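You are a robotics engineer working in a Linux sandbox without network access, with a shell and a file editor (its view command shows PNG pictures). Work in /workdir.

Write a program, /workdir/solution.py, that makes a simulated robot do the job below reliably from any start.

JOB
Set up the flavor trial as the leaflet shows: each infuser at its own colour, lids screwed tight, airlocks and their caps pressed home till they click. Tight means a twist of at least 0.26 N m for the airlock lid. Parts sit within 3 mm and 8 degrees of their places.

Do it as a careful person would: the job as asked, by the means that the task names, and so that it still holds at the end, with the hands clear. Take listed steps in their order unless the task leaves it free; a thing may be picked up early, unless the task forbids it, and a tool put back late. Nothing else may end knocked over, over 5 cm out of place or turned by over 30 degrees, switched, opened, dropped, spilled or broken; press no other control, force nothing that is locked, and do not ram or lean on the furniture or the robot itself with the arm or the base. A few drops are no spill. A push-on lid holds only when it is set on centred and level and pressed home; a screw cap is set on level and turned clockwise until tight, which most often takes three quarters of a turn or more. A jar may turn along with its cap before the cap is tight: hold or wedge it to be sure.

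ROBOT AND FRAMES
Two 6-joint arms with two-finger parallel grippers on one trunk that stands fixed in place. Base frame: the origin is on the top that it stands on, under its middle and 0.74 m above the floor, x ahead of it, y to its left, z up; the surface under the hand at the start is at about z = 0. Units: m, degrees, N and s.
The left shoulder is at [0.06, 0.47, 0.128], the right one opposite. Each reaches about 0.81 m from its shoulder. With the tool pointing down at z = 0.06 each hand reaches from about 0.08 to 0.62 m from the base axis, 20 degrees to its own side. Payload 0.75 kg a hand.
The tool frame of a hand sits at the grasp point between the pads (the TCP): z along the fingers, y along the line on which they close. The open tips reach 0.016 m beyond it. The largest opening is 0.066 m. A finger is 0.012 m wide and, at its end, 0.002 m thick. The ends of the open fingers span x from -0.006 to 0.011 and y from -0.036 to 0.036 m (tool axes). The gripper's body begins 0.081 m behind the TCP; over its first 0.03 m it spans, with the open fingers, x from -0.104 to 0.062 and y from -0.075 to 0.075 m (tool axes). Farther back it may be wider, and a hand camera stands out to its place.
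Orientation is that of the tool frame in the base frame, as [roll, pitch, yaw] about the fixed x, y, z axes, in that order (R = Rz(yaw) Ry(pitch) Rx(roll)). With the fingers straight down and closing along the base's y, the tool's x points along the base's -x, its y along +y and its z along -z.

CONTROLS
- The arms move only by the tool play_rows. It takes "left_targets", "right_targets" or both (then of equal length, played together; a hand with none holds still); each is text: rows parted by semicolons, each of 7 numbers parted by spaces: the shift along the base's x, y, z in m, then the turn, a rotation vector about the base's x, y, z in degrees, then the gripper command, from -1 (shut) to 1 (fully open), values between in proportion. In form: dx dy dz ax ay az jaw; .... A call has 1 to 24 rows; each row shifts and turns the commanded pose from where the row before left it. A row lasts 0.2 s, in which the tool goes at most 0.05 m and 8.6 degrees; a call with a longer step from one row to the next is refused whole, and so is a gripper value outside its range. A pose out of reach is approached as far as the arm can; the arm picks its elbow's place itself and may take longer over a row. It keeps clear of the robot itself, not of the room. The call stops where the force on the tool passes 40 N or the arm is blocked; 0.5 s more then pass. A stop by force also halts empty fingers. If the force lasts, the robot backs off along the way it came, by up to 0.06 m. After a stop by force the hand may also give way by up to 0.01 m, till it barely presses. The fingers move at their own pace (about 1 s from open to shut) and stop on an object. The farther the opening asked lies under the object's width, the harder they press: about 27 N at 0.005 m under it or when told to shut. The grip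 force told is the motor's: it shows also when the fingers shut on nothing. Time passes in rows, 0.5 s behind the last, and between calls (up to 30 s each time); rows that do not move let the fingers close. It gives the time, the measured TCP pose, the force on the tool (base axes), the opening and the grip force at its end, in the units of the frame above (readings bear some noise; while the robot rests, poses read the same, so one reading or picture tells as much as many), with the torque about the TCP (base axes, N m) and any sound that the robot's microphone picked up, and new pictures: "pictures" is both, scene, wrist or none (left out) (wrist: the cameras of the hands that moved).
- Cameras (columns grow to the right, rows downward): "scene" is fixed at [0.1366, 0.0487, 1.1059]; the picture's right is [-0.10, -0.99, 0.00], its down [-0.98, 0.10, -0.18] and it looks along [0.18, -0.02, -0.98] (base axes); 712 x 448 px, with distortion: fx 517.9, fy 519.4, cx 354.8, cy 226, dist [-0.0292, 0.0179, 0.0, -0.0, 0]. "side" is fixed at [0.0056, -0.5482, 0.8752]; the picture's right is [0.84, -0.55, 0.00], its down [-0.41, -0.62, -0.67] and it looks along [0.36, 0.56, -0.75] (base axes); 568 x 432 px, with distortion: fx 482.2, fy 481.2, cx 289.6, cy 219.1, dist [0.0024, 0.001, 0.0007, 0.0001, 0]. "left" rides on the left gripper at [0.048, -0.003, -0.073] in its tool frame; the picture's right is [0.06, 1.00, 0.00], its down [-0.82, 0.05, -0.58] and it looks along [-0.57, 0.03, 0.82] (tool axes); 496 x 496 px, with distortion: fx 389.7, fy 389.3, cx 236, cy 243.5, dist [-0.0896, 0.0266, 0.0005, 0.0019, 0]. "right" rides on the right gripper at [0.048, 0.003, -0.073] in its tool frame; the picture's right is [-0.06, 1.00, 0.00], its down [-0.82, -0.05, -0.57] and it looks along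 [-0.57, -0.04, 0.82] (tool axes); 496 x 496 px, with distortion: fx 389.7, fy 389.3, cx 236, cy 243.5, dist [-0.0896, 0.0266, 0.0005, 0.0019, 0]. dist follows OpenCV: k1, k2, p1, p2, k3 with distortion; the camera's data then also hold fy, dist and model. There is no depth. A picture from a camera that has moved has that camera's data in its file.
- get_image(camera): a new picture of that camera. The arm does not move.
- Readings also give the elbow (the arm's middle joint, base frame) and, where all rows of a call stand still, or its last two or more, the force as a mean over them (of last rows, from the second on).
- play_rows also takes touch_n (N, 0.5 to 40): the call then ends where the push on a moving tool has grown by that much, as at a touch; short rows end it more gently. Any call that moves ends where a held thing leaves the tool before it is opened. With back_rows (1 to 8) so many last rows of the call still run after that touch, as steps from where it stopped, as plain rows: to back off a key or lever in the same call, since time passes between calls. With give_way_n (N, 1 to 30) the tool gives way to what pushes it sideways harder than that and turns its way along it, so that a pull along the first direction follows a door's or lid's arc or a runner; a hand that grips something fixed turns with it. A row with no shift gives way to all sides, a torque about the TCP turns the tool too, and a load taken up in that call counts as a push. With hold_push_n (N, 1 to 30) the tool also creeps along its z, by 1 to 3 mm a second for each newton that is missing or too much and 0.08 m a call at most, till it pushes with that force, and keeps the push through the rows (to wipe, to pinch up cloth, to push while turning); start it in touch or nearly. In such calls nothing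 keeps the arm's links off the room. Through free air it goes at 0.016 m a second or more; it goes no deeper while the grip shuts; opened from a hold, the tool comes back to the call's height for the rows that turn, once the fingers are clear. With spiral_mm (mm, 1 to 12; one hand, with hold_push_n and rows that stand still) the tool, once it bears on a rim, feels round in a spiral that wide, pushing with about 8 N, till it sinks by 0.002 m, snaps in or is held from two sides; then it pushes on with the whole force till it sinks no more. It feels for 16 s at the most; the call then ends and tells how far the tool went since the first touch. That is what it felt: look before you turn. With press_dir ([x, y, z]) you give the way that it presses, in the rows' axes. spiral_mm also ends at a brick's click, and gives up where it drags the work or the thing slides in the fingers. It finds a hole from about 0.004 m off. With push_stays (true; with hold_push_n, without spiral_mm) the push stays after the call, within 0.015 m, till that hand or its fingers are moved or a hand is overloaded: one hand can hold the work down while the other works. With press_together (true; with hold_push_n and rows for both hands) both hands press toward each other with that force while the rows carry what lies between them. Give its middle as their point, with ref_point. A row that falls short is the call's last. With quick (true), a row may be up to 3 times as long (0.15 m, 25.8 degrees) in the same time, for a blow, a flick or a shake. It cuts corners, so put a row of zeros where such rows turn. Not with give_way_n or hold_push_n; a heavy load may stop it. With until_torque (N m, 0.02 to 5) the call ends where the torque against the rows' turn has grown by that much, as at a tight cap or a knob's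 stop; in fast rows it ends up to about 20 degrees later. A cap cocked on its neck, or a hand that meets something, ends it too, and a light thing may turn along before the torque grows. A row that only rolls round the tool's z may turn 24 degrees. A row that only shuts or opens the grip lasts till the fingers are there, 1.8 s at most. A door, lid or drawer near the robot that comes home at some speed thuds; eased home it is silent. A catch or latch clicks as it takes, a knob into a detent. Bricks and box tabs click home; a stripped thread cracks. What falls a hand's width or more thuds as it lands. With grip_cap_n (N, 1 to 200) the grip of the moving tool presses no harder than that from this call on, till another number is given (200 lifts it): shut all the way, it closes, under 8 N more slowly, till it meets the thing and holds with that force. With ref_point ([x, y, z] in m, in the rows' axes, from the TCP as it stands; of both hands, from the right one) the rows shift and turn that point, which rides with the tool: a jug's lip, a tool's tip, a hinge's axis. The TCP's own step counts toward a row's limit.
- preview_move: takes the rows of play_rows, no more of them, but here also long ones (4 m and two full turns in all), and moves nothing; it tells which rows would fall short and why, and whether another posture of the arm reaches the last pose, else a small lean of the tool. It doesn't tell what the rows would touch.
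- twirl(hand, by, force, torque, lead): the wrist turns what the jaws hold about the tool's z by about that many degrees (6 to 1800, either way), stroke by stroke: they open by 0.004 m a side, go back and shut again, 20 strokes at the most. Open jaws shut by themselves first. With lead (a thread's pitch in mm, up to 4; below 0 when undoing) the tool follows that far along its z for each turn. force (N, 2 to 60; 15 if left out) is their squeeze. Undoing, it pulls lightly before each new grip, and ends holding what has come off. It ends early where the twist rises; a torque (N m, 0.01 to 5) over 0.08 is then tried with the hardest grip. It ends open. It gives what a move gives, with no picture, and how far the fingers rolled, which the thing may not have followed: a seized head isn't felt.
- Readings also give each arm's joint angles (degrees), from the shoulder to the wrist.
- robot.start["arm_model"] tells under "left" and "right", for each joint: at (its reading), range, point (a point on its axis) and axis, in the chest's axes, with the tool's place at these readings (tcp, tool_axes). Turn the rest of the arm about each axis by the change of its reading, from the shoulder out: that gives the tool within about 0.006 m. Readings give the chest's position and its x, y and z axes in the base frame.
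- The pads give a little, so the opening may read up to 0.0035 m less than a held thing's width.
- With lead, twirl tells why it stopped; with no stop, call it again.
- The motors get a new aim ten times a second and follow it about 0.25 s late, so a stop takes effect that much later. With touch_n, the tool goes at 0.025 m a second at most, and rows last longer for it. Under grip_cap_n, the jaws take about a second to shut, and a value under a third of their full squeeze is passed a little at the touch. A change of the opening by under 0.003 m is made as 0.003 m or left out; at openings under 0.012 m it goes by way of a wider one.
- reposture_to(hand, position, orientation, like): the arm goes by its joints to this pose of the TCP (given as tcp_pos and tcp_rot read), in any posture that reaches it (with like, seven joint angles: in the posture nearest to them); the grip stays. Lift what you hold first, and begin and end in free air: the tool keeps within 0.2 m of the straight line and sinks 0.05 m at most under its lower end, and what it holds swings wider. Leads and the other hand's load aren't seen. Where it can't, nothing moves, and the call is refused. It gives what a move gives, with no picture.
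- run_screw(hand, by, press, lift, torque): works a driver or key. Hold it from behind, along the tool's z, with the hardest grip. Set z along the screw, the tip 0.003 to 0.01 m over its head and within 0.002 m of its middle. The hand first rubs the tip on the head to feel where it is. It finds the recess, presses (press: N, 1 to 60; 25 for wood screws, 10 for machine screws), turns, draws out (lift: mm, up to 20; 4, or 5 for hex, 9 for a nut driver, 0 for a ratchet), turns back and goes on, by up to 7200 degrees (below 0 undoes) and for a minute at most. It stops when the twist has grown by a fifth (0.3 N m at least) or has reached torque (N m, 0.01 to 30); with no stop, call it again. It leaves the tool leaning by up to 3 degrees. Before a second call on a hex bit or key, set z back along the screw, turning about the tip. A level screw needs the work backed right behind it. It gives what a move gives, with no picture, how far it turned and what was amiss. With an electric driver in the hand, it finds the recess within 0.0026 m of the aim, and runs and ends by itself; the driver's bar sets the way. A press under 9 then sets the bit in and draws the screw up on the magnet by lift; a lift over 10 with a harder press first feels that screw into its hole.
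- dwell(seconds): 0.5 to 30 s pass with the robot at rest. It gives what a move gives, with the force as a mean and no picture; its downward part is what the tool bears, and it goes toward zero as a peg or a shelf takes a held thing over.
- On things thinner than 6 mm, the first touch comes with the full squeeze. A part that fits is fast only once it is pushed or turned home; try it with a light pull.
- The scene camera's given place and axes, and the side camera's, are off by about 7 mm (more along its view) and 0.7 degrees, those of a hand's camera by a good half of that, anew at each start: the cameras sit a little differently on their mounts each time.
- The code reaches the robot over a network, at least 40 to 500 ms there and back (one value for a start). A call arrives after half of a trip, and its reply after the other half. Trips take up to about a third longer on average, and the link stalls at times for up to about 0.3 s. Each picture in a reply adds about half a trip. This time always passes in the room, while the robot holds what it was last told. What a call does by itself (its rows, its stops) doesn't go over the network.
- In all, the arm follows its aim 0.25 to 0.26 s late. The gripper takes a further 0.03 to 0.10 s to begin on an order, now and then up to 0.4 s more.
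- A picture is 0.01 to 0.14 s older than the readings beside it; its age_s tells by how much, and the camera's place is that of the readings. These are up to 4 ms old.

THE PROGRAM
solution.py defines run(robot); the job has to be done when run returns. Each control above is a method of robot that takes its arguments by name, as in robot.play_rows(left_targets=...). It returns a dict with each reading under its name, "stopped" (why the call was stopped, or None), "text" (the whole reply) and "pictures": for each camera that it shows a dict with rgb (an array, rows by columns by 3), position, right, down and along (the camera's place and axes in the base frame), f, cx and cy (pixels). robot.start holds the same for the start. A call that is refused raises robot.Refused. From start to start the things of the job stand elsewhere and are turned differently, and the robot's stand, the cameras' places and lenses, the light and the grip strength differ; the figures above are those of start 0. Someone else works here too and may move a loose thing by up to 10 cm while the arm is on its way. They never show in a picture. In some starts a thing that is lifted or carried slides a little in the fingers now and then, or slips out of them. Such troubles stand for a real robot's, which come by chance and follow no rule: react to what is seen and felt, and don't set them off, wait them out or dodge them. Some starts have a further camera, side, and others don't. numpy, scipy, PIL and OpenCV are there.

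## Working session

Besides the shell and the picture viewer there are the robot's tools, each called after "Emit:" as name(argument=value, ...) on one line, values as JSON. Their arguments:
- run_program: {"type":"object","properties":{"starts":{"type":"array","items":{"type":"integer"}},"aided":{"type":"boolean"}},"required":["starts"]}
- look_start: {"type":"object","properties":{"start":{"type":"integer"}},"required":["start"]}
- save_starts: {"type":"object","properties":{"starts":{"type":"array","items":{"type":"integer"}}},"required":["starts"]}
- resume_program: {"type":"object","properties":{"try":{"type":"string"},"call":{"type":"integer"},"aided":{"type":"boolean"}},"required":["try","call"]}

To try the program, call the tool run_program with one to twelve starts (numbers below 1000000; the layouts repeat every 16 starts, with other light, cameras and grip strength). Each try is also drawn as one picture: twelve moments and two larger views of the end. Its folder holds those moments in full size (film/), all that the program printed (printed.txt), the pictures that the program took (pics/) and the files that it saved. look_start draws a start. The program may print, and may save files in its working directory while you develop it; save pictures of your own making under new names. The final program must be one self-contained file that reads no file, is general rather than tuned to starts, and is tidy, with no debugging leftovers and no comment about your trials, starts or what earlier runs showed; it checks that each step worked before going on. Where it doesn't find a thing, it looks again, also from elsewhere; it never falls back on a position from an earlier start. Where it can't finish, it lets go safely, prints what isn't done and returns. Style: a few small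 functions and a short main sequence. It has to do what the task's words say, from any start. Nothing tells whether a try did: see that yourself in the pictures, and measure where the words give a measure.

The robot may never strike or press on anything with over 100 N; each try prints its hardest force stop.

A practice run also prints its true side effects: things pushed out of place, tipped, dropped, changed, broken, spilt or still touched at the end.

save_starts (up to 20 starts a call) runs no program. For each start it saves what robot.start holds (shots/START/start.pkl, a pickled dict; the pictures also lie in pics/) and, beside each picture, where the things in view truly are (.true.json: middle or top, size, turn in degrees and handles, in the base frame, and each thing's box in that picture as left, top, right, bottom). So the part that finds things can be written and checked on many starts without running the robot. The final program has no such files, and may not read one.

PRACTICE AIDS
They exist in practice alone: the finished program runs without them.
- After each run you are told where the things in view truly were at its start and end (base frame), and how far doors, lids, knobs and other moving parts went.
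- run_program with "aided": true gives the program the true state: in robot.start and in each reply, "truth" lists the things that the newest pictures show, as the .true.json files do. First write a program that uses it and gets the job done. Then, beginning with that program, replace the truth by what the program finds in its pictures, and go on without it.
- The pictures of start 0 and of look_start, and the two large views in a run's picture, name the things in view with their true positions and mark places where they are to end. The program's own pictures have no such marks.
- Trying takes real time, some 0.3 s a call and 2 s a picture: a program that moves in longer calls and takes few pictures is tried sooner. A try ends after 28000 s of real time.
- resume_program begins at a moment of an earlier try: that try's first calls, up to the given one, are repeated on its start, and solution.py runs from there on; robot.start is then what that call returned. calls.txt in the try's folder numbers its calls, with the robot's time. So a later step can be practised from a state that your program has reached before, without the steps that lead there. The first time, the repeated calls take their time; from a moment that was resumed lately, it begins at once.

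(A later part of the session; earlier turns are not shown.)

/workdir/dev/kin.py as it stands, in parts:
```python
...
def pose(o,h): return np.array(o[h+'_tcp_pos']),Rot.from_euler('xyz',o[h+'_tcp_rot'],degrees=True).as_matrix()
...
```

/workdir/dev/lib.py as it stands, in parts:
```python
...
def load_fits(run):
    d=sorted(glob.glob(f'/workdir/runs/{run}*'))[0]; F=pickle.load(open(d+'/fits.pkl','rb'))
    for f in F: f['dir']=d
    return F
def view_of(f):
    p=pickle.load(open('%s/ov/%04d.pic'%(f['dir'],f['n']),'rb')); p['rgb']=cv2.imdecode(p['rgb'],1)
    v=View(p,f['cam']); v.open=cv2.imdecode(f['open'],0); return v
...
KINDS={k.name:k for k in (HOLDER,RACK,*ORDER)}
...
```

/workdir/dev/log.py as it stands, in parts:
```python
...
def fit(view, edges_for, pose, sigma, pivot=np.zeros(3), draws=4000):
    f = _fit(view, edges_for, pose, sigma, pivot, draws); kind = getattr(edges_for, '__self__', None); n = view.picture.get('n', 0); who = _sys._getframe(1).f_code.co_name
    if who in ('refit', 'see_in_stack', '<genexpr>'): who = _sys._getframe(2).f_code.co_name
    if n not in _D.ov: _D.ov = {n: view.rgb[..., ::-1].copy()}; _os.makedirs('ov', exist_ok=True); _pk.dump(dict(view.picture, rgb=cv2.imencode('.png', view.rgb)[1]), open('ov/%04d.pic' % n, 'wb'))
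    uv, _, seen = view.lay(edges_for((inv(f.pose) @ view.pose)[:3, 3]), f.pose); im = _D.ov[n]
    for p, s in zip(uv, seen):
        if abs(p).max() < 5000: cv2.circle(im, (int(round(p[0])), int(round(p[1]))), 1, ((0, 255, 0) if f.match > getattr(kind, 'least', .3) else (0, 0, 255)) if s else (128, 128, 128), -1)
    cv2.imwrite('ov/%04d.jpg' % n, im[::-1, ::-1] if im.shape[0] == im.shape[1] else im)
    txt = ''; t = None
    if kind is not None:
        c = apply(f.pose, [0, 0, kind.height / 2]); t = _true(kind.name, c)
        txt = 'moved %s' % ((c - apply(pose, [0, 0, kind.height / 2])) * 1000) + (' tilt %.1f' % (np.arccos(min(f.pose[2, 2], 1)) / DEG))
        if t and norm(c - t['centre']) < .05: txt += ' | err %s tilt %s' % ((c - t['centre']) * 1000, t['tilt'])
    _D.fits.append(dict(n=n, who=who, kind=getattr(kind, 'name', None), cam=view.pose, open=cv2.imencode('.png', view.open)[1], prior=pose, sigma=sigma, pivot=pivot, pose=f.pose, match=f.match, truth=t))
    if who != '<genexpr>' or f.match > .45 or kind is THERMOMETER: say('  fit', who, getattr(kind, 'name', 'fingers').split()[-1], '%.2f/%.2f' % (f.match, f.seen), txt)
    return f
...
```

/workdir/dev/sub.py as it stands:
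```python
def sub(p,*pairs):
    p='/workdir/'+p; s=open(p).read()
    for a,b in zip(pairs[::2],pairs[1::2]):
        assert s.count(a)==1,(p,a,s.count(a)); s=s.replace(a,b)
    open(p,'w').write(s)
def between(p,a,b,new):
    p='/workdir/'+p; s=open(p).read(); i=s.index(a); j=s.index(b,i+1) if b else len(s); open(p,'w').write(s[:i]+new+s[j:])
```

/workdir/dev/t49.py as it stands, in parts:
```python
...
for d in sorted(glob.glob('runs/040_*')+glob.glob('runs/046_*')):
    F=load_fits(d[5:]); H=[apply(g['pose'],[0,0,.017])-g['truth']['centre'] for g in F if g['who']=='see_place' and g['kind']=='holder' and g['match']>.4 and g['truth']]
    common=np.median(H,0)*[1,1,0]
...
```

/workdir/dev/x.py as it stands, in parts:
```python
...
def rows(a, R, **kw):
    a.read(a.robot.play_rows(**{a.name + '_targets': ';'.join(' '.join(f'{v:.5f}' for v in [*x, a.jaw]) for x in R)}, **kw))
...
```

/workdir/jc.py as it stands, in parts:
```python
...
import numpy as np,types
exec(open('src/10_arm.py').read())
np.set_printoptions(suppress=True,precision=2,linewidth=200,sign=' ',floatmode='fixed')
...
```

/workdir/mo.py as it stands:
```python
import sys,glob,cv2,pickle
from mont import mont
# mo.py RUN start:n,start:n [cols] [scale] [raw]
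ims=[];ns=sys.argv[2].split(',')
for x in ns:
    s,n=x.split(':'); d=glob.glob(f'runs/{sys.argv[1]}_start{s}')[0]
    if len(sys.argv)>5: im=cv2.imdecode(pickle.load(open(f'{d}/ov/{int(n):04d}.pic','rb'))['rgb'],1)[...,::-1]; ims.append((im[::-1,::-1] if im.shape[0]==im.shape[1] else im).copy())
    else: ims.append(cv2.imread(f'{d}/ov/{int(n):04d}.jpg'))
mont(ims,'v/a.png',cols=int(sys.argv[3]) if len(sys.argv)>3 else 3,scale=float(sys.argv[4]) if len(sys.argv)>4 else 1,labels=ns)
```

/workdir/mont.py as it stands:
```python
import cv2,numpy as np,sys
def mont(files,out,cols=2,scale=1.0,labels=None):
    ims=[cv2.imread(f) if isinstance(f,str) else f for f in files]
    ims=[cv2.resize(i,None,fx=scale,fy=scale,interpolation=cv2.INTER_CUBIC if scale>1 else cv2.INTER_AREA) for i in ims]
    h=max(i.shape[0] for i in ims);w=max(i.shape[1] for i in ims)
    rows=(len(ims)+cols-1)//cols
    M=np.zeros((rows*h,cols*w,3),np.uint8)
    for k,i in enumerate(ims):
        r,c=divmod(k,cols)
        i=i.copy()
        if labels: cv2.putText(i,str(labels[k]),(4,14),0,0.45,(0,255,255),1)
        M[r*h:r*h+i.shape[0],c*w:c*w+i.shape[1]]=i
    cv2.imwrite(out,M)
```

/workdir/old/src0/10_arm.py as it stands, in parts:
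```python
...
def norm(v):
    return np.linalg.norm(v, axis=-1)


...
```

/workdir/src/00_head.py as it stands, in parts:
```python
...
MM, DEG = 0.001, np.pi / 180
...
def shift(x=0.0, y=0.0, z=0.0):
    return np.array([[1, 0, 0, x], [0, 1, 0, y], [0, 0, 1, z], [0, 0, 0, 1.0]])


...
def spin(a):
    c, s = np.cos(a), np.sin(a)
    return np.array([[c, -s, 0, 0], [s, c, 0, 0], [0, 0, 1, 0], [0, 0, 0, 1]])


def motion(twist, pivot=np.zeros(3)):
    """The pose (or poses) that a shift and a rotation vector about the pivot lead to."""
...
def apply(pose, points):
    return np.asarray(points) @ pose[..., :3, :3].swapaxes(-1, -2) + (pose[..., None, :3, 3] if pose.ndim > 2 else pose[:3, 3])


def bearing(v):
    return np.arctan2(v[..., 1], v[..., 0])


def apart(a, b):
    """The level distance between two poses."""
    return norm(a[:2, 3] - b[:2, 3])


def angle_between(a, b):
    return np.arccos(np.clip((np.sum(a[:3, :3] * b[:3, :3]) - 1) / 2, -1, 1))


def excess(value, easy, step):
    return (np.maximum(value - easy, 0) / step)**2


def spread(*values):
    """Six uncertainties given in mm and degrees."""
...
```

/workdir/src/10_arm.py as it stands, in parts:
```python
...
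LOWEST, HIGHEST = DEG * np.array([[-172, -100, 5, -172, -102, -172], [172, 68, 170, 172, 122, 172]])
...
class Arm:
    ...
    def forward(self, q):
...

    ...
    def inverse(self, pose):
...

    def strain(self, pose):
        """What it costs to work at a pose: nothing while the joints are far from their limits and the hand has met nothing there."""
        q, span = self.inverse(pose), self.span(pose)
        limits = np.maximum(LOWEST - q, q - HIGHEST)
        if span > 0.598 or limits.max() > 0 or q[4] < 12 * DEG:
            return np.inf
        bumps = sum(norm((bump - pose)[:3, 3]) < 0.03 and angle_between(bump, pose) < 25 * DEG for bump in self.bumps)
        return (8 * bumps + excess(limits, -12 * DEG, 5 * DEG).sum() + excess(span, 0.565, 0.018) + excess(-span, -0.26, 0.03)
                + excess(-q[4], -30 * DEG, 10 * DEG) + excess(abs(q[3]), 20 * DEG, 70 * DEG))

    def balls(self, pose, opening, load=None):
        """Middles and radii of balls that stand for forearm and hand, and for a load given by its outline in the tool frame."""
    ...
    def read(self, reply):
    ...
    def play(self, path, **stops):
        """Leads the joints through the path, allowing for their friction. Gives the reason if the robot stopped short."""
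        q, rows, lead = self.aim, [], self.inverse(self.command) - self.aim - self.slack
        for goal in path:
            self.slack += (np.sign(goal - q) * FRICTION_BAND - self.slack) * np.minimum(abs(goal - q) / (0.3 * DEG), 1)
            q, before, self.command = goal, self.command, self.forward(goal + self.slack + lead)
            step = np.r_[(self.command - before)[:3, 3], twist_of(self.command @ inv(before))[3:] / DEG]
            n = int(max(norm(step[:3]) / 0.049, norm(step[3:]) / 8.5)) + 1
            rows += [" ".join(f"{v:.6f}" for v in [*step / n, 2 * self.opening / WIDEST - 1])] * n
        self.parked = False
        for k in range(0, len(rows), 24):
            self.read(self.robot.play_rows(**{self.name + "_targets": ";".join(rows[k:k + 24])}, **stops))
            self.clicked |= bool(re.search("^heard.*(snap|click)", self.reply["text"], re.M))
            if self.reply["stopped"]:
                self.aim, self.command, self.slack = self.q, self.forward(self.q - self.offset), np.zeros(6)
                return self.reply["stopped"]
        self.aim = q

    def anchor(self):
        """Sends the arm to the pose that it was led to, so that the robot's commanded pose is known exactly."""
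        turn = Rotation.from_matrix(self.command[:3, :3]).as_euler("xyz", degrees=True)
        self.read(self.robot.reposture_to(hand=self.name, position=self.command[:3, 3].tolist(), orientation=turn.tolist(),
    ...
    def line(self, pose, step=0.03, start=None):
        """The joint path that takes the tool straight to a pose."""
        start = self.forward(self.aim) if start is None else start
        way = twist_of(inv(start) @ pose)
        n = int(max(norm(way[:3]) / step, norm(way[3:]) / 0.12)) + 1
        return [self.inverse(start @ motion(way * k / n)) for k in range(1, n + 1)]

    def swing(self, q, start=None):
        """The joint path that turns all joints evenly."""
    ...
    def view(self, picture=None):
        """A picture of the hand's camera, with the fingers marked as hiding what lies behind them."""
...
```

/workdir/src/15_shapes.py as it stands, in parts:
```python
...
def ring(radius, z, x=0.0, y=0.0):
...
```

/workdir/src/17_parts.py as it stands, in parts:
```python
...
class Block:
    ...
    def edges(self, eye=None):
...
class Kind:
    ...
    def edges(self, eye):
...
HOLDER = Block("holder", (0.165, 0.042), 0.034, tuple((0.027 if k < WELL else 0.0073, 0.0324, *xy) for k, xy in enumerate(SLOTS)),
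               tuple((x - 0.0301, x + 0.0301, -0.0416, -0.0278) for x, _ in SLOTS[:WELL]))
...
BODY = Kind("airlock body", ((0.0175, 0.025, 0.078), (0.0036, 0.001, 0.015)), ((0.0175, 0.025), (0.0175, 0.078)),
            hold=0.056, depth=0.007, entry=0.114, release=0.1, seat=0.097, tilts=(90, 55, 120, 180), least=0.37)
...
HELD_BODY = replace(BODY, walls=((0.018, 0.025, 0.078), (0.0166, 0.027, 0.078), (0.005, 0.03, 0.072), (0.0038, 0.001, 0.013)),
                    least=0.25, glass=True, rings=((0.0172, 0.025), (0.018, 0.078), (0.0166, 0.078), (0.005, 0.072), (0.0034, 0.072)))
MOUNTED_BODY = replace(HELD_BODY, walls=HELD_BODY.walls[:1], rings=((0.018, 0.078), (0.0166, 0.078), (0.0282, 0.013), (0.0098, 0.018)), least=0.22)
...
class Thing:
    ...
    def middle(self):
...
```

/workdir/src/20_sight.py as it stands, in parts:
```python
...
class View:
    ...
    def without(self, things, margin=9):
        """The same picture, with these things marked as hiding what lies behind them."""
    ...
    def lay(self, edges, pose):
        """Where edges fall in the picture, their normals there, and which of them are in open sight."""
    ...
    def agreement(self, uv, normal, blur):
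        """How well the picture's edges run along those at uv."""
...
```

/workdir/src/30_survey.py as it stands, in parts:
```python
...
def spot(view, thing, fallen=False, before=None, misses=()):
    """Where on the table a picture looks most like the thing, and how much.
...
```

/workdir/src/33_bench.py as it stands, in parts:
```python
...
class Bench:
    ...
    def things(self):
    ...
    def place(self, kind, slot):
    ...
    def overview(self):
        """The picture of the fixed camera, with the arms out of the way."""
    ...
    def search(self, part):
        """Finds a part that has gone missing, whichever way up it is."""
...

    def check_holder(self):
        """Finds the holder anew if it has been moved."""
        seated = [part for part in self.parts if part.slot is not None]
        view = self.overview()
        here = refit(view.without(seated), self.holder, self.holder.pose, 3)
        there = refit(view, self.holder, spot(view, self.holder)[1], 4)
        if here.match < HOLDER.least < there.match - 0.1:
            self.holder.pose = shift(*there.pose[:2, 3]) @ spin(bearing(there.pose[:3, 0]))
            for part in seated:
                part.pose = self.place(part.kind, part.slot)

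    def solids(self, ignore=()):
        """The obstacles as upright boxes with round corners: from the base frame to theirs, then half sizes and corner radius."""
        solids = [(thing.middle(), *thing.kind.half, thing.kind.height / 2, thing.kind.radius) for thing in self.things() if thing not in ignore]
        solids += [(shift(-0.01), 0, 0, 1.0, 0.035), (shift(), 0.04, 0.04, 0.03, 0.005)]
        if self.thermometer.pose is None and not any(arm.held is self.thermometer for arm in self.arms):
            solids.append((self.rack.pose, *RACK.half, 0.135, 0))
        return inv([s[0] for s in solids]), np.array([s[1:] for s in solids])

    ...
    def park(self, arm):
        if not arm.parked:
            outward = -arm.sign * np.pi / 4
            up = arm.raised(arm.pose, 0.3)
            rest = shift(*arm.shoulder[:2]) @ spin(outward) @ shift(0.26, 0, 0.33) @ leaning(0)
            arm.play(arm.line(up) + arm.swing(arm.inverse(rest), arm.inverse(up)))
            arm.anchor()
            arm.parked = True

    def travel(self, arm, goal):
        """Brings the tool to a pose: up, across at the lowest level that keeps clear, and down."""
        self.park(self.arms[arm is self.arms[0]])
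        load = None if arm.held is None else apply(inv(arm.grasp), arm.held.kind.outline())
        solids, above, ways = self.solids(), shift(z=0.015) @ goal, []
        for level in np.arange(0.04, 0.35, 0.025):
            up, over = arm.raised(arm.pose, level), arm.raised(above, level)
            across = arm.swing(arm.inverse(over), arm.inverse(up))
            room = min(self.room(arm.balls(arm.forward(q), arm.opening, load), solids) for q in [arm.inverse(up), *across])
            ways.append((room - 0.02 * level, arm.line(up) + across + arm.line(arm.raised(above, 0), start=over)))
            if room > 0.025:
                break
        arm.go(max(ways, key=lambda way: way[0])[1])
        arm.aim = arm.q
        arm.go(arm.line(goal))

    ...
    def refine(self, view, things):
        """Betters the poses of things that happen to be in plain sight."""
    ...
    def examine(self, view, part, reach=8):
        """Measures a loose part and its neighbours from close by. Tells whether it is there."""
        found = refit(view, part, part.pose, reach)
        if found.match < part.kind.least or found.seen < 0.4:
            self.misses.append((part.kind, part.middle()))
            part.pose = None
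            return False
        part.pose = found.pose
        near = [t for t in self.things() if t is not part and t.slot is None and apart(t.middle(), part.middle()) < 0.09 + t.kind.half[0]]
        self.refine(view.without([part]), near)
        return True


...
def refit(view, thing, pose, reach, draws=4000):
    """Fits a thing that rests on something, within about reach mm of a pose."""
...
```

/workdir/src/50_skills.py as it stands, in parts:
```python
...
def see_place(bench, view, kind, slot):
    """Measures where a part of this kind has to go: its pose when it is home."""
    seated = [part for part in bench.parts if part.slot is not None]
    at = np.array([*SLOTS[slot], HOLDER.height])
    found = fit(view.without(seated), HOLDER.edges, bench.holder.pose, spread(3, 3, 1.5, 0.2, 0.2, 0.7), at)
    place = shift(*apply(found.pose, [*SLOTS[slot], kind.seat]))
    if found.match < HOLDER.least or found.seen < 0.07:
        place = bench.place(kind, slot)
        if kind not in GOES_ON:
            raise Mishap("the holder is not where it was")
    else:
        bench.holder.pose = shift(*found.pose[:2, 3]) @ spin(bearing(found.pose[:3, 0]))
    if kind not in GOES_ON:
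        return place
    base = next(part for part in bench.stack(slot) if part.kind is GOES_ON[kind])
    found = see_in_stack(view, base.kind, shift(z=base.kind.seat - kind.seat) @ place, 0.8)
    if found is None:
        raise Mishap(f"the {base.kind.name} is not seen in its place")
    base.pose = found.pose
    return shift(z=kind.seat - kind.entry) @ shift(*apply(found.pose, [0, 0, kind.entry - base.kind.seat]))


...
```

```bash
cd /workdir && cp -r src /tmp/src_046b && cat > /tmp/e1.py <<'E'
exec(open('/workdir/dev/sub.py').read())
sub('src/10_arm.py',
'''    def strain(self, pose):''','''    def joints(self, pose):
        """The joint angles for a pose, as far as their ranges allow."""
        return self.inverse(pose).clip(LOWEST, HIGHEST)

    def strain(self, pose):''',
'''if span > 0.598 or limits''','''if span > 0.604 or limits''',
'''excess(span, 0.565, 0.018) + excess(-span, -0.26, 0.03)
                + excess(-q[4]''','''excess(span, 0.565, 0.018) + excess(span, 0.594, 0.002)
                + excess(-span, -0.26, 0.03) + excess(-q[4]''',
'''self.forward(goal + self.slack + lead)
''','''self.forward((goal + self.slack + lead).clip(LOWEST - 2.5 * DEG, HIGHEST + 2.5 * DEG))
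''',
'''        self.parked = False
        for k in range(0, len(rows), 24):
            self.read(self.robot.play_rows(**{self.name + "_targets": ";".join(rows[k:k + 24])}, **stops))
            self.clicked |= bool(re.search("^heard.*(snap|click)", self.reply["text"], re.M))
            if self.reply["stopped"]:
                self.aim, self.command, self.slack = self.q, self.forward(self.q - self.offset), np.zeros(6)
                return self.reply["stopped"]
        self.aim = q

    def anchor(self):
        """Sends the arm to the pose that it was led to, so that the robot's commanded pose is known exactly."""
''','''        self.aim, self.parked = q, False
        for k in range(0, len(rows), 24):
            self.read(self.robot.play_rows(**{self.name + "_targets": ";".join(rows[k:k + 24])}, **stops))
            self.clicked |= bool(re.search("^heard.*(snap|click)", self.reply["text"], re.M))
            if self.reply["stopped"]:
                self.halt()
                return self.reply["stopped"]
        if norm((self.pose - self.forward(q))[:3, 3]) > 0.08 or angle_between(self.pose, self.forward(q)) > 15 * DEG:
            self.halt()
            self.anchor()
            return "fell short"

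    def halt(self):
        self.aim, self.command, self.slack = self.q, self.forward(self.q - self.offset), np.zeros(6)

    def anchor(self):
        """Sends the arm to the pose that it was led to, so that the robot's commanded pose is known exactly."""
''',
'''return [self.inverse(start @ motion(way * k / n)) for''','''return [self.joints(start @ motion(way * k / n)) for''')
sub('src/33_bench.py',
'''arm.swing(arm.inverse(rest), arm.inverse(up))''','''arm.swing(arm.joints(rest), arm.joints(up))''',
'''            across = arm.swing(arm.inverse(over), arm.inverse(up))
            room = min(self.room(arm.balls(arm.forward(q), arm.opening, load), solids) for q in [arm.inverse(up), *across])''',
'''            across = arm.swing(arm.joints(over), arm.joints(up))
            room = min(self.room(arm.balls(arm.forward(q), arm.opening, load), solids) for q in [arm.joints(up), *across])''',
'''near = [t for t in self.things() if t is not part and t.slot is None and apart(t.middle(), part.middle()) < 0.09 + t.kind.half[0]]
        self.refine(view.without([part]), near)''',
'''loose = [thing for thing in self.things() if thing not in (part, self.holder) and thing.slot is None]
        self.refine(view.without([part]), [thing for thing in loose if apart(thing.middle(), part.middle()) < 0.09 + thing.kind.half[0]])''')
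E
python3 /tmp/e1.py; grep -n "check_holder" -A3 runs/046_start69/dev.txt | head -60
```

```text
295:[677]   fit check_holder holder 0.55/0.43 moved [ 0.2 -0.7  0.3] tilt 0.0 | err [-8.3 -0.8  0.3] tilt 0
296-[677] spot -> holder 0.44 [316.  24.]
297:[677]   fit check_holder holder 0.42/1.00 moved [-0.4 -0.3  0.8] tilt 0.0 | err [-8.4 -0.3  0.8] tilt 0
298-[677] === advance lid t 1009
299-[677] pick_up lid left slot 0 tilt -55 head 127 open 66 cost 3.0 turn True at [100.  140.   28.2]
300-[683]   fit examine lid 0.00/0.00 moved [0. 0. 0.] tilt 90.0
--
303:[689]   fit check_holder holder 0.55/0.43 moved [ 0.2 -0.7  0.3] tilt 0.0 | err [-8.3 -0.7  0.3] tilt 0
304-[689] spot -> holder 0.43 [316.  24.]
305:[689]   fit check_holder holder 0.42/1.00 moved [-0.4 -0.3  0.8] tilt 0.0 | err [-8.4 -0.3  0.8] tilt 0
306-[689] === advance lid t 1034
307-[690] spot -> lid 0.80 [118. 102.]
308-[690] spot -> lid 0.57 [121.1  98.9] fallen
--
336:[740]   fit check_holder holder 0.52/0.42 moved [5.7 9.3 0.7] tilt 0.2 | err [-7.9 -1.5 -3. ] tilt 0
337-[740] spot -> holder 0.44 [316.  24.]
338:[740]   fit check_holder holder 0.42/1.00 moved [-0.4 -0.3  0.8] tilt 0.0 | err [-8.4 -0.3  0.8] tilt 0
339-[740] === advance lid t 1137
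340-[740] pick_up lid left slot 0 tilt -42 head 171 open 66 cost 1.9 turn True at [100.  200.   28.2]
341-[744]   fit examine lid 0.71/0.96 moved [-12.6 -21.8  -0.3] tilt 91.2 | err [-7.6  1.2 -0.1] tilt 90
--
353:[772]   fit check_holder holder 0.52/0.42 moved [5.6 9.2 0.7] tilt 0.2 | err [-7.9 -1.5 -3. ] tilt 0
354-[772] spot -> holder 0.44 [316.  24.]
355:[772]   fit check_holder holder 0.42/1.00 moved [-0.3 -0.3  0.8] tilt 0.0 | err [-8.3 -0.3  0.8] tilt 0
356-[772] === advance lid t 1203
357-[772] pick_up lid left slot 0 tilt -42 head 171 open 66 cost 1.9 turn True at [100.  200.   28.2]
358-[776]   fit examine lid 0.69/1.00 moved [-4.2 -2.4 -0.2] tilt 91.3 | err [-8.2  0.6  0. ] tilt 90
--
369:[803]   fit check_holder holder 0.52/0.42 moved [5.7 9.2 0.7] tilt 0.2 | err [-7.9 -1.5 -3. ] tilt 0
370-[803] spot -> holder 0.44 [316.  24.]
371:[803]   fit check_holder holder 0.42/1.00 moved [-0.4 -0.3  0.9] tilt 0.0 | err [-8.4 -0.3  0.9] tilt 0
372-[803] === advance lid t 1271
373-[803] pick_up lid left slot 0 tilt -42 head 171 open 66 cost 1.9 turn True at [100.  200.   28.2]
374-[807]   fit examine lid 0.68/1.00 moved [ 0.7  3.7 -0.2] tilt 91.1 | err [-8.3  0.7  0. ] tilt 90
--
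385:[833]   fit check_holder holder 0.52/0.42 moved [5.6 9.2 0.7] tilt 0.2 | err [-7.9 -1.5 -3. ] tilt 0
386-[833] spot -> holder 0.44 [316.  24.]
387:[833]   fit check_holder holder 0.42/1.00 moved [-0.4 -0.3  0.9] tilt 0.0 | err [-8.4 -0.3  0.9] tilt 0
388-[833] === advance lid t 1338
389-[833] pick_up lid left slot 0 tilt -42 head 171 open 66 cost 1.9 turn True at [100.  200.   28.2]
390-[837]   fit examine lid 0.09/1.00 moved [11.9  7.9 -0.3] tilt 92.8
--
393:[844]   fit check_holder holder 0.52/0.42 moved [5.6 9.3 0.7] tilt 0.2 | err [-7.9 -1.5 -3. ] tilt 0
394-[844] spot -> holder 0.44 [316.  24.]
395:[844]   fit check_holder holder 0.42/1.00 moved [-0.4 -0.3  0.9] tilt 0.0 | err [-8.4 -0.3  0.9] tilt 0
396-[844] === advance lid t 1367
397-[845] spot -> lid 0.76 [138. 182.]
398-[845] spot -> lid 0.57 [135.5 182.5] fallen
--
457:[974]   fit check_holder holder 0.55/0.42 moved [-3.7 -1.6  0.1] tilt 0.0 | err [-8.7 -0.6  0.1] tilt 0
458-[974] spot -> holder 0.42 [316.  24.]
459:[974]   fit check_holder holder 0.40/1.00 moved [-0.8 -0.4  0.7] tilt 0.0 | err [-8.8 -0.4  0.7] tilt 0
460-[974] === advance airlock body t 1582
461-[974] pick_up airlock body left slot 0 tilt -42 head -49 open 51 cost 2.2 turn True at [526.1 191.9  21.2]
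462-[977]   fit examine body 0.49/1.00 moved [-0.3  0.   2.3] tilt 89.5 | err [-7.1  5.9  5.4] tilt 90
--
512:[1079]   fit check_holder holder 0.54/0.42 moved [ 0.3 -0.5  0.3] tilt 0.0 | err [-8.8 -0.7  0.3] tilt 0
513-[1079] spot -> holder 0.41 [316.  24.]
514:[1079]   fit check_holder holder 0.39/1.00 moved [-0.8 -0.4  0.7] tilt 0.0 | err [-8.8 -0.4  0.7] tilt 0
515-[1079] === advance airlock body t 1754
```

```bash
cd /workdir && cat > /tmp/e2.py <<'E'
exec(open('/workdir/dev/sub.py').read())
between('src/33_bench.py','    def check_holder(self):','    def solids(','''    def check_holder(self):
        """Finds the holder anew if it has been moved."""
        holder, seated, view = self.holder, [part for part in self.parts if part.slot is not None], self.overview()
        fits = [refit(view.without(seated), holder, holder.pose, reach) for reach in (3, 12)] + [refit(view, holder, spot(view, holder)[1], 4)]
        found = max(fits, key=lambda f: f.match)
        if found.match > HOLDER.least and (apart(found.pose, holder.pose) > 0.003 or angle_between(found.pose, holder.pose) > DEG):
            holder.pose = on_table(found.pose)
            for part in seated:
                part.pose = self.place(part.kind, part.slot)

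''')
sub('src/00_head.py','''def angle_between(a, b):''','''def on_table(pose):
    return shift(*pose[:2, 3]) @ spin(bearing(pose[:3, 0]))


def angle_between(a, b):''')
sub('src/50_skills.py','bench.holder.pose = shift(*found.pose[:2, 3]) @ spin(bearing(found.pose[:3, 0]))','bench.holder.pose = on_table(found.pose)')
E
python3 /tmp/e2.py; grep -l "check_holder" runs/046_*/dev.txt; grep -n "check_holder" runs/046_start{65,71}/dev.txt | cut -c1-170 | head -30
```

```text
runs/046_start65/dev.txt
runs/046_start67/dev.txt
runs/046_start69/dev.txt
runs/046_start71/dev.txt
runs/046_start75/dev.txt
runs/046_start77/dev.txt
runs/046_start78/dev.txt
runs/046_start79/dev.txt
runs/046_start65/dev.txt:324:[684]   fit check_holder holder 0.59/0.43 moved [-0.6 -0.5 -0.6] tilt 0.0 | err [-1.7  1.8 -0.6] tilt 0
runs/046_start65/dev.txt:326:[684]   fit check_holder holder 0.42/1.00 moved [-0.9 -1.9 -0.9] tilt 0.0 | err [-1.9  1.1 -0.9] tilt 0
runs/046_start65/dev.txt:392:[823]   fit check_holder holder 0.26/0.44 moved [2.1 3.7 0.2] tilt 0.0 | err [-14.3   1.3   0.2] tilt 0
runs/046_start65/dev.txt:394:[823]   fit check_holder holder 0.05/1.00 moved [0.  1.4 0.2] tilt 0.0
runs/046_start65/dev.txt:408:[849]   fit check_holder holder 0.26/0.43 moved [2.  3.6 0.1] tilt 0.0 | err [-14.3   1.2   0.1] tilt 0
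runs/046_start65/dev.txt:410:[849]   fit check_holder holder 0.02/1.00 moved [1.4 2.  0.1] tilt 0.0
runs/046_start65/dev.txt:424:[876]   fit check_holder holder 0.27/0.43 moved [2.  3.5 0.1] tilt 0.0 | err [-14.3   1.2   0.1] tilt 0
runs/046_start65/dev.txt:426:[876]   fit check_holder holder 0.03/1.00 moved [1.9 3.4 0.1] tilt 0.0
runs/046_start65/dev.txt:440:[901]   fit check_holder holder 0.27/0.43 moved [1.9 3.5 0.1] tilt 0.0 | err [-14.4   1.2   0.1] tilt 0
runs/046_start65/dev.txt:442:[901]   fit check_holder holder 0.03/1.00 moved [0.  2.7 0.1] tilt 0.0
runs/046_start65/dev.txt:456:[930]   fit check_holder holder 0.26/0.43 moved [1.7 3.4 0.1] tilt 0.0 | err [-14.7   1.1   0.1] tilt 0
runs/046_start65/dev.txt:458:[930]   fit check_holder holder 0.05/1.00 moved [ 2.8 -0.4  0.1] tilt 0.0
runs/046_start65/dev.txt:472:[956]   fit check_holder holder 0.26/0.43 moved [2.1 3.2 0.1] tilt 0.0 | err [-14.3   0.9   0.1] tilt 0
runs/046_start65/dev.txt:474:[956]   fit check_holder holder 0.05/1.00 moved [1.9 1.3 0.2] tilt 0.0
runs/046_start71/dev.txt:276:[572]   fit check_holder holder 0.49/0.44 moved [-0.   3.  -0.3] tilt 0.0 | err [-1.  -1.  -0.3] tilt 0
runs/046_start71/dev.txt:278:[572]   fit check_holder holder 0.39/1.00 moved [-0.4  1.5 -0.6] tilt 0.0 | err [-1.4 -1.5 -0.6] tilt 0
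runs/046_start71/dev.txt:287:[585]   fit check_holder holder 0.49/0.44 moved [-0.   3.  -0.4] tilt 0.0 | err [-1.1 -1.  -0.4] tilt 0
runs/046_start71/dev.txt:289:[585]   fit check_holder holder 0.39/1.00 moved [-0.4  1.5 -0.6] tilt 0.0 | err [-1.4 -1.5 -0.6] tilt 0
runs/046_start71/dev.txt:396:[818]   fit check_holder holder 0.49/0.44 moved [ 1.   3.3 -0.3] tilt 0.0 | err [-1.2 -0.9 -0.3] tilt 0
runs/046_start71/dev.txt:398:[818]   fit check_holder holder 0.38/1.00 moved [-0.3  1.8 -0.4] tilt 0.0 | err [-1.3 -1.2 -0.4] tilt 0
```

```bash
cd /workdir && cat > /tmp/t.py <<'E'
exec(open('/workdir/dev/lib.py').read())
import time
for run in ('046_start65','046_start69','046_start71','046_start78','046_start79'):
    F=load_fits(run); H=[f for f in F if f['who']=='check_holder'][::2]
    for f in H[:3]:
        v=view_of(f); h=Thing(HOLDER,'edges',f['prior']); s=''
        for reach in (3,12,20):
            t0=time.time(); r=refit(v,h,h.pose,reach); t=f['truth']
            s+=' | %.2f %s %.1f (%.1fs)'%(r.match,(r.pose[:2,3]-t['centre'][:2])*1000 if t else '',np.degrees(bearing(r.pose[:3,0]))-t['yaw'] if t else 0,time.time()-t0)
        print(run,f['n'],s)
E
timeout 300 python3 /tmp/t.py
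```

```text
046_start65 684  | 0.59 [-1.7  1.8] -0.1 (0.2s) | 0.59 [-1.7  1.8] -0.1 (0.1s) | 0.59 [-1.7  1.7] -0.1 (0.1s)
046_start65 823  | 0.26 [-14.3   1.3] 5.1 (0.1s) | 0.49 [-0.8  1.7] -0.5 (0.1s) | 0.49 [-0.3  1.7] -0.8 (0.1s)
046_start65 849  | 0.26 [-14.3   1.2] 5.1 (0.1s) | 0.50 [-0.6  1.7] -0.6 (0.1s) | 0.50 [-0.2  1.7] -0.8 (0.1s)
046_start69 677  | 0.55 [-8.3 -0.8] 0.0 (0.1s) | 0.55 [-8.3 -0.8] 0.0 (0.1s) | 0.55 [-8.3 -0.8] 0.0 (0.1s)
046_start69 689  | 0.55 [-8.3 -0.7] 0.0 (0.1s) | 0.55 [-8.3 -0.8] 0.0 (0.1s) | 0.55 [-8.3 -0.8] -0.0 (0.2s)
046_start69 740  | 0.52 [-7.9 -1.4] -0.0 (0.2s) | 0.54 [-7.7 -0.5] 0.1 (0.2s) | 0.54 [-7.7 -0.4] 0.1 (0.1s)
046_start71 572  | 0.49 [-1. -1.] -0.7 (0.1s) | 0.49 [-1.  -0.7] -0.7 (0.2s) | 0.49 [-1.  -0.6] -0.7 (0.1s)
046_start71 585  | 0.49 [-1.1 -1. ] -0.6 (0.1s) | 0.49 [-1.  -0.7] -0.7 (0.1s) | 0.49 [-1.1 -0.7] -0.7 (0.1s)
046_start71 818  | 0.49 [-1.2 -0.9] -0.7 (0.1s) | 0.49 [-1.2 -0.7] -0.7 (0.1s) | 0.49 [-1.1 -0.6] -0.7 (0.1s)
046_start78 624  | 0.52 [-7.9  2.8] 0.3 (0.1s) | 0.45 [-11.3   3.3] 2.2 (0.1s) | 0.45 [-11.4   3.3] 2.2 (0.1s)
046_start78 638  | 0.53 [-7.8  3. ] 0.3 (0.2s) | 0.45 [-11.4   3.3] 2.2 (0.1s) | 0.45 [-11.3   3.3] 2.2 (0.1s)
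046_start78 652  | 0.53 [-7.8  2.9] 0.3 (0.1s) | 0.45 [-11.4   3.2] 2.2 (0.1s) | 0.45 [-11.2   3.2] 2.2 (0.1s)
046_start79 319  | 0.54 [-1.4 -1.6] -0.1 (0.1s) | 0.54 [-1.4 -1.5] -0.1 (0.1s) | 0.54 [-1.4 -1.5] -0.1 (0.1s)
046_start79 655  | 0.52 [-1.5 -1.3] -0.5 (0.1s) | 0.53 [-1.5 -1.5] -0.4 (0.1s) | 0.53 [-1.5 -1.6] -0.4 (0.1s)
046_start79 730  | 0.52 [-1.5 -1.1] -0.5 (0.1s) | 0.53 [-1.5 -1.5] -0.4 (0.1s) | 0.53 [-1.6 -1.5] -0.4 (0.1s)
```

```bash
cd /workdir && grep -n "^\[7[2-5][0-9]\]" runs/046_start68/dev.txt | cut -c1-200 | head -30; python3 mo.py 046 68:740 1 1.4
```

```text
333:[723] lower -> None s(2.1,1.8,3.2) s(-1.3,-0.4,0.4) s(1.5,0.9,0.2) s(-0.5,0.4,-0.3) 116(-0.9,-0.1,-0.5|3) 112(-0.9,-0.2,0.0|6) 108(-0.7,-0.1,3.4|8) 105(-0.6,0.1,6.7|13)
334:[724]   fit see_held body 0.38/0.90 moved [-0.2  0.1  0.2] tilt 0.8 | err [-2.8 -0.1 -1.8] tilt 1
335:[726]   fit see_held body 0.38/0.91 moved [-0.3 -0.1  0.1] tilt 2.0 | err [-2.2 -0.2 -2.5] tilt 3
336:[735] lower -> None s(0.7,0.8,2.4) s(-0.5,0.4,0.5) 116(-0.6,0.1,-0.4|3) 112(-0.8,0.1,-0.3|3) 108(-0.8,-0.1,2.6|7) 105(-1.7,-0.6,-0.2|3) 102(-1.7,-0.7,0.1|4) 98(-2.0,-0.5,0.3|4)
337:[736]   fit see_held body 0.35/0.90 moved [-0.1  0.3  0.1] tilt 0.5 | err [-2.6 -0.2 -1.5] tilt 1
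338:[740]   fit check_seat body 0.32/1.00 moved [ 2.3  1.9 -0.2] tilt 0.5 | err [ 1.6  6.4 -1.1] tilt 0
339:[740] === advance airlock body t 1124
340:[740] press_home airlock body slot 0
341:[744]   fit check_seat body 0.46/1.00 moved [-1.5 -2.   2. ] tilt 1.0 | err [-1.1  2.4  1. ] tilt 0
342:[750]    press None [0.9 0.1 0.7] F [ 2.3 -1.   4.1] Mz 0.05 w 0.0 g 23
343:[751]    press 8 [0.5 0.4 0. ] F [ 2.  -1.4 15.8] Mz 0.02 w 0.0 g 24
344:[752]    press 13 [ 0.4  0.3 -0.1] F [-0.6  0.8 17.8] Mz 0.06 w 0.0 g 23
345:[753]    HEARD ['heard: snap']
346:[753]    press 18 [ 0.7  0.2 -1.1] F [-2.7  3.3 19.4] Mz 0.02 w 0.0 g 23
347:[754]    press 18 [ 0.7 -0.5  0.6] F [-0.9  3.8 -4. ] Mz -0.11 w 0.0 g 23
348:[755]    press 18 [ 0.8 -1.1 26.9] F [-1.5  2.6 -5.3] Mz -0.10 w 0.0 g 23
349:[755] === advance airlock body t 1149
350:[755] pick_up airlock body right slot 2 tilt 130 head 25 open 51 cost 20.2 turn False at [537.5 -66.1  17.2]
```

View /workdir/v/a.png

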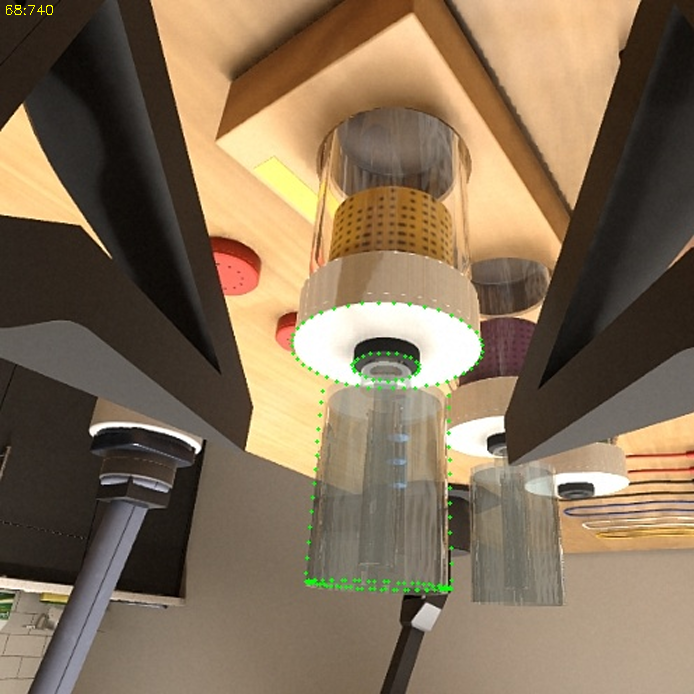

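```bash
cd /workdir && cat > dev/t50.py <<'E'
exec(open('/workdir/dev/lib.py').read())
R=lambda **k: replace(HELD_BODY,**k)
M=((.018,.078),(.0166,.078)); T=((.005,.072),(.0034,.072))
V={'mouth':R(walls=(),rings=M),'wall+m':R(walls=HELD_BODY.walls[:1],rings=M),'held':HELD_BODY}
A={}
for d in sorted(glob.glob('runs/040_start4[89]')+glob.glob('runs/046_*')):
    for f in load_fits(d[5:]):
        if f['kind']=='airlock body' and f['who'] in('see_place','check_seat') and f['match']>.2:
            v=view_of(f); absent=d.endswith('75'); r=fit(v,MOUNTED_BODY.edges,f['prior'],f['sigma'],f['pivot'],1500); o=[r.match]
            for k,m in V.items():
                uv,nm,seen=v.lay(m.edges((inv(r.pose)@v.pose)[:3,3]),r.pose); o.append(v.agreement(uv[None],nm,.6).sum()/max(seen.sum(),12))
                o.append(fit(v,m.edges,r.pose,spread(.3,.3,1.2,.5,.5,.01),draws=300).match)
            A.setdefault(absent,[]).append(o)
for k,O in A.items(): O=np.array(O)*100; print('absent' if k else 'present',len(O),'\nmean',O.mean(0),'\nmin',O.min(0),'\np5',np.percentile(O,5,axis=0),'\nmax',O.max(0))
E
timeout 500 python3 dev/t50.py
```

```text
present 98 
mean [47.3 51.6 53.9 50.3 52.1 35.3 36.8] 
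min [26.7 -5.3 22.   6.7 24.8  8.5 16.2] 
p5 [38.3 40.9 42.5 38.1 41.5 21.3 21.9] 
max [61.5 70.5 71.7 64.7 66.1 54.  54.2]
absent 9 
mean [36.9  0.9  2.   0.7  1.6  2.1  2.3] 
min [32.6 -5.1 -5.1 -4.8 -4.7 -0.3  0.1] 
p5 [33.8 -5.1 -2.5 -4.7 -2.3  0.1  0.5] 
max [38.9  4.4  4.4  4.1  3.6  3.5  3.6]
```

```bash
cd /workdir && cat > dev/t51.py <<'E'
exec(open('/workdir/dev/lib.py').read())
A={}
for d in sorted(glob.glob('runs/%s_*'%sys.argv[1])):
    F=load_fits(d[5:])
    for a,b in zip(F,F[1:]):
        if a['who']=='see_held' and b['who'] in('check_seat','come_off_lid'):
            k=KINDS[a['kind']]; p=a['pose']; tilt=np.degrees(np.arccos(p[2,2]))
            A.setdefault(k,[]).append((p[2,3]*1000,tilt,apply(p,ring(2*k.radius,0)[:,:3])[:,2].max()*1000,a['truth']['tilt'] if a['truth'] else np.nan))
for k,O in A.items():
    O=np.array(O); print(k.name,len(O),'limit %.1f'%(1000*min(k.release+.006,.75*k.entry+.25*k.release)),'foot',np.percentile(O[:,0],[0,50,90,100]),'tilt',np.percentile(O[:,1],[50,90,100]),'ring',np.sort(O[:,2])[-5:],'true tilt',np.sort(O[:,3])[-5:])
E
timeout 300 python3 dev/t51.py 046
```

```text
jar 30 limit 14.0 foot [ 6.4  8.5 10.6 12.8] tilt [0.6 1.9 3.2] ring [10.9 11.5 11.6 13.4 14.8] true tilt [2. 2. 2. 3. 3.]
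infuser 30 limit 84.0 foot [74.6 77.3 78.5 79.1] tilt [0.5 1.2 1.5] ring [78.8 78.9 79.  79.2 79.4] true tilt [1. 2. 2. 2. 2.]
lid 31 limit 104.0 foot [ 96.6  98.8 100.  103.4] tilt [0.7 1.4 5.1] ring [100.8 100.9 102.5 103.9 105. ] true tilt [1. 1. 1. 1. 5.]
airlock body 25 limit 106.0 foot [ 97.4  99.4 101.1 107.6] tilt [0.4 1.4 1.8] ring [101.3 101.6 101.6 101.8 108.7] true tilt [16. 90. 90. 90. 90.]
airlock bell 17 limit 166.0 foot [155.5 159.4 160.6 161.8] tilt [0.3 0.7 1. ] ring [160.  160.3 160.7 161.  162.1] true tilt [2. 2. 2. 3. 3.]
airlock cap 13 limit 173.2 foot [165.7 168.6 169.7 169.9] tilt [0.9 3.3 4.1] ring [170.  170.2 170.2 170.6 170.9] true tilt [0. 1. 2. 2. 4.]
thermometer 4 limit 14.0 foot [ 9.7 11.2 13.3 14.1] tilt [1.  1.2 1.2] ring [ 9.8 11.4 11.7 14.3] true tilt [2. 2. 2. 3.]
```

```bash
cd /workdir && cat > dev/t52.py <<'E'
exec(open('/workdir/dev/lib.py').read())
from itertools import groupby
NEW=replace(BODY,walls=((.018,.025,.078),(.004,.001,.016)),rings=((.018,.078),(.0166,.078),(.0175,.025)),least=.3)
for d in sorted(glob.glob('runs/%s_*'%sys.argv[1])):
    F=[f for f in load_fits(d[5:]) if f['who']=='<genexpr>' and f['kind']=='airlock body']
    for n,G in groupby(F,key=lambda f:f['n']):
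        G=list(G); v=view_of(G[0]); s=''
        old=max(G,key=lambda f:f['match'])
        for m in (NEW,):
            R=[fit(v,m.edges,f['prior'],f['sigma'],f['pivot'],4000) for f in G if abs(f['prior'][2,2])<.3]; R.sort(key=lambda r:-(r.match-m.least)*r.points)
            b=R[0]; o=next((r for r in R if r.pose[:3,2]@b.pose[:3,2]<.8),b); oo=max((f for f in G if f['pose'][:3,2]@old['pose'][:3,2]<.8),key=lambda f:f['match'])
            s+=' new %.2f next %.2f agree %.2f | old %.2f next %.2f'%(b.match,o.match,b.pose[:3,2]@old['pose'][:3,2],old['match'],oo['match'])
        print(d[9:],n,s,flush=True)
E
timeout 570 python3 dev/t52.py 046
```

```text
start65 64  new 0.60 next 0.44 agree 1.00 | old 0.62 next 0.43
start65 70  new 0.49 next 0.35 agree 1.00 | old 0.53 next 0.35
start65 77  new 0.54 next 0.44 agree 1.00 | old 0.62 next 0.46
start67 64  new 0.44 next 0.36 agree 1.00 | old 0.50 next 0.37
start67 67  new 0.32 next 0.28 agree 1.00 | old 0.39 next 0.34
start67 70  new 0.45 next 0.31 agree 1.00 | old 0.52 next 0.34
start68 65  new 0.48 next 0.35 agree 1.00 | old 0.51 next 0.34
start68 71  new 0.58 next 0.35 agree 1.00 | old 0.61 next 0.36
start68 77  new 0.46 next 0.29 agree 1.00 | old 0.54 next 0.22
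start69 67  new 0.50 next 0.25 agree 1.00 | old 0.53 next 0.39
start69 74  new 0.61 next 0.39 agree 1.00 | old 0.63 next 0.47
start69 77  new 0.46 next 0.36 agree 1.00 | old 0.55 next 0.37
start71 62  new 0.22 next 0.16 agree -0.79 | old 0.54 next 0.42
start71 68  new 0.41 next 0.26 agree 1.00 | old 0.45 next 0.29
start71 71  new 0.41 next 0.33 agree 1.00 | old 0.46 next 0.30
start71 576  new 0.40 next 0.30 agree 0.99 | old 0.43 next 0.28
start71 589  new 0.39 next 0.29 agree 1.00 | old 0.45 next 0.34
start72 63  new 0.52 next 0.38 agree 1.00 | old 0.56 next 0.48
start72 66  new 0.36 next 0.38 agree -1.00 | old 0.40 next 0.37
start72 69  new 0.45 next 0.37 agree 1.00 | old 0.49 next 0.27
start75 68  new 0.50 next 0.33 agree 1.00 | old 0.53 next 0.38
start75 74  new 0.52 next 0.40 agree 1.00 | old 0.59 next 0.43
start75 79  new 0.45 next 0.34 agree 1.00 | old 0.52 next 0.39
start77 63  new 0.65 next 0.36 agree 1.00 | old 0.66 next 0.46
start77 70  new 0.47 next 0.31 agree 1.00 | old 0.46 next 0.32
start77 73  new 0.46 next 0.37 agree 1.00 | old 0.56 next 0.38
start78 65  new 0.41 next 0.22 agree 1.00 | old 0.45 next 0.32
start78 72  new 0.44 next 0.35 agree 1.00 | old 0.52 next 0.36
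start78 78  new 0.50 next 0.30 agree 1.00 | old 0.50 next 0.32
start78 629  new 0.43 next 0.27 agree 1.00 | old 0.45 next 0.28
start78 643  new 0.44 next 0.28 agree 1.00 | old 0.45 next 0.29
start78 657  new 0.44 next 0.27 agree 1.00 | old 0.46 next 0.29
start78 671  new 0.46 next 0.28 agree 1.00 | old 0.47 next 0.30
start78 685  new 0.45 next 0.29 agree 1.00 | old 0.46 next 0.29
start78 699  new 0.44 next 0.28 agree 1.00 | old 0.45 next 0.29
start78 713  new 0.44 next 0.29 agree 1.00 | old 0.47 next 0.30
start79 70  new 0.42 next 0.29 agree 1.00 | old 0.45 next 0.39
start79 73  new 0.52 next 0.31 agree 1.00 | old 0.54 next 0.39
start79 76  new 0.46 next 0.36 agree 1.00 | old 0.55 next 0.38
start79 660  new 0.58 next 0.39 agree 1.00 | old 0.53 next 0.43
```

```bash
cd /workdir && python3 mo.py 046 71:62,72:66,67:67,72:63 2 1.2 raw
```

```text
(no output)
```

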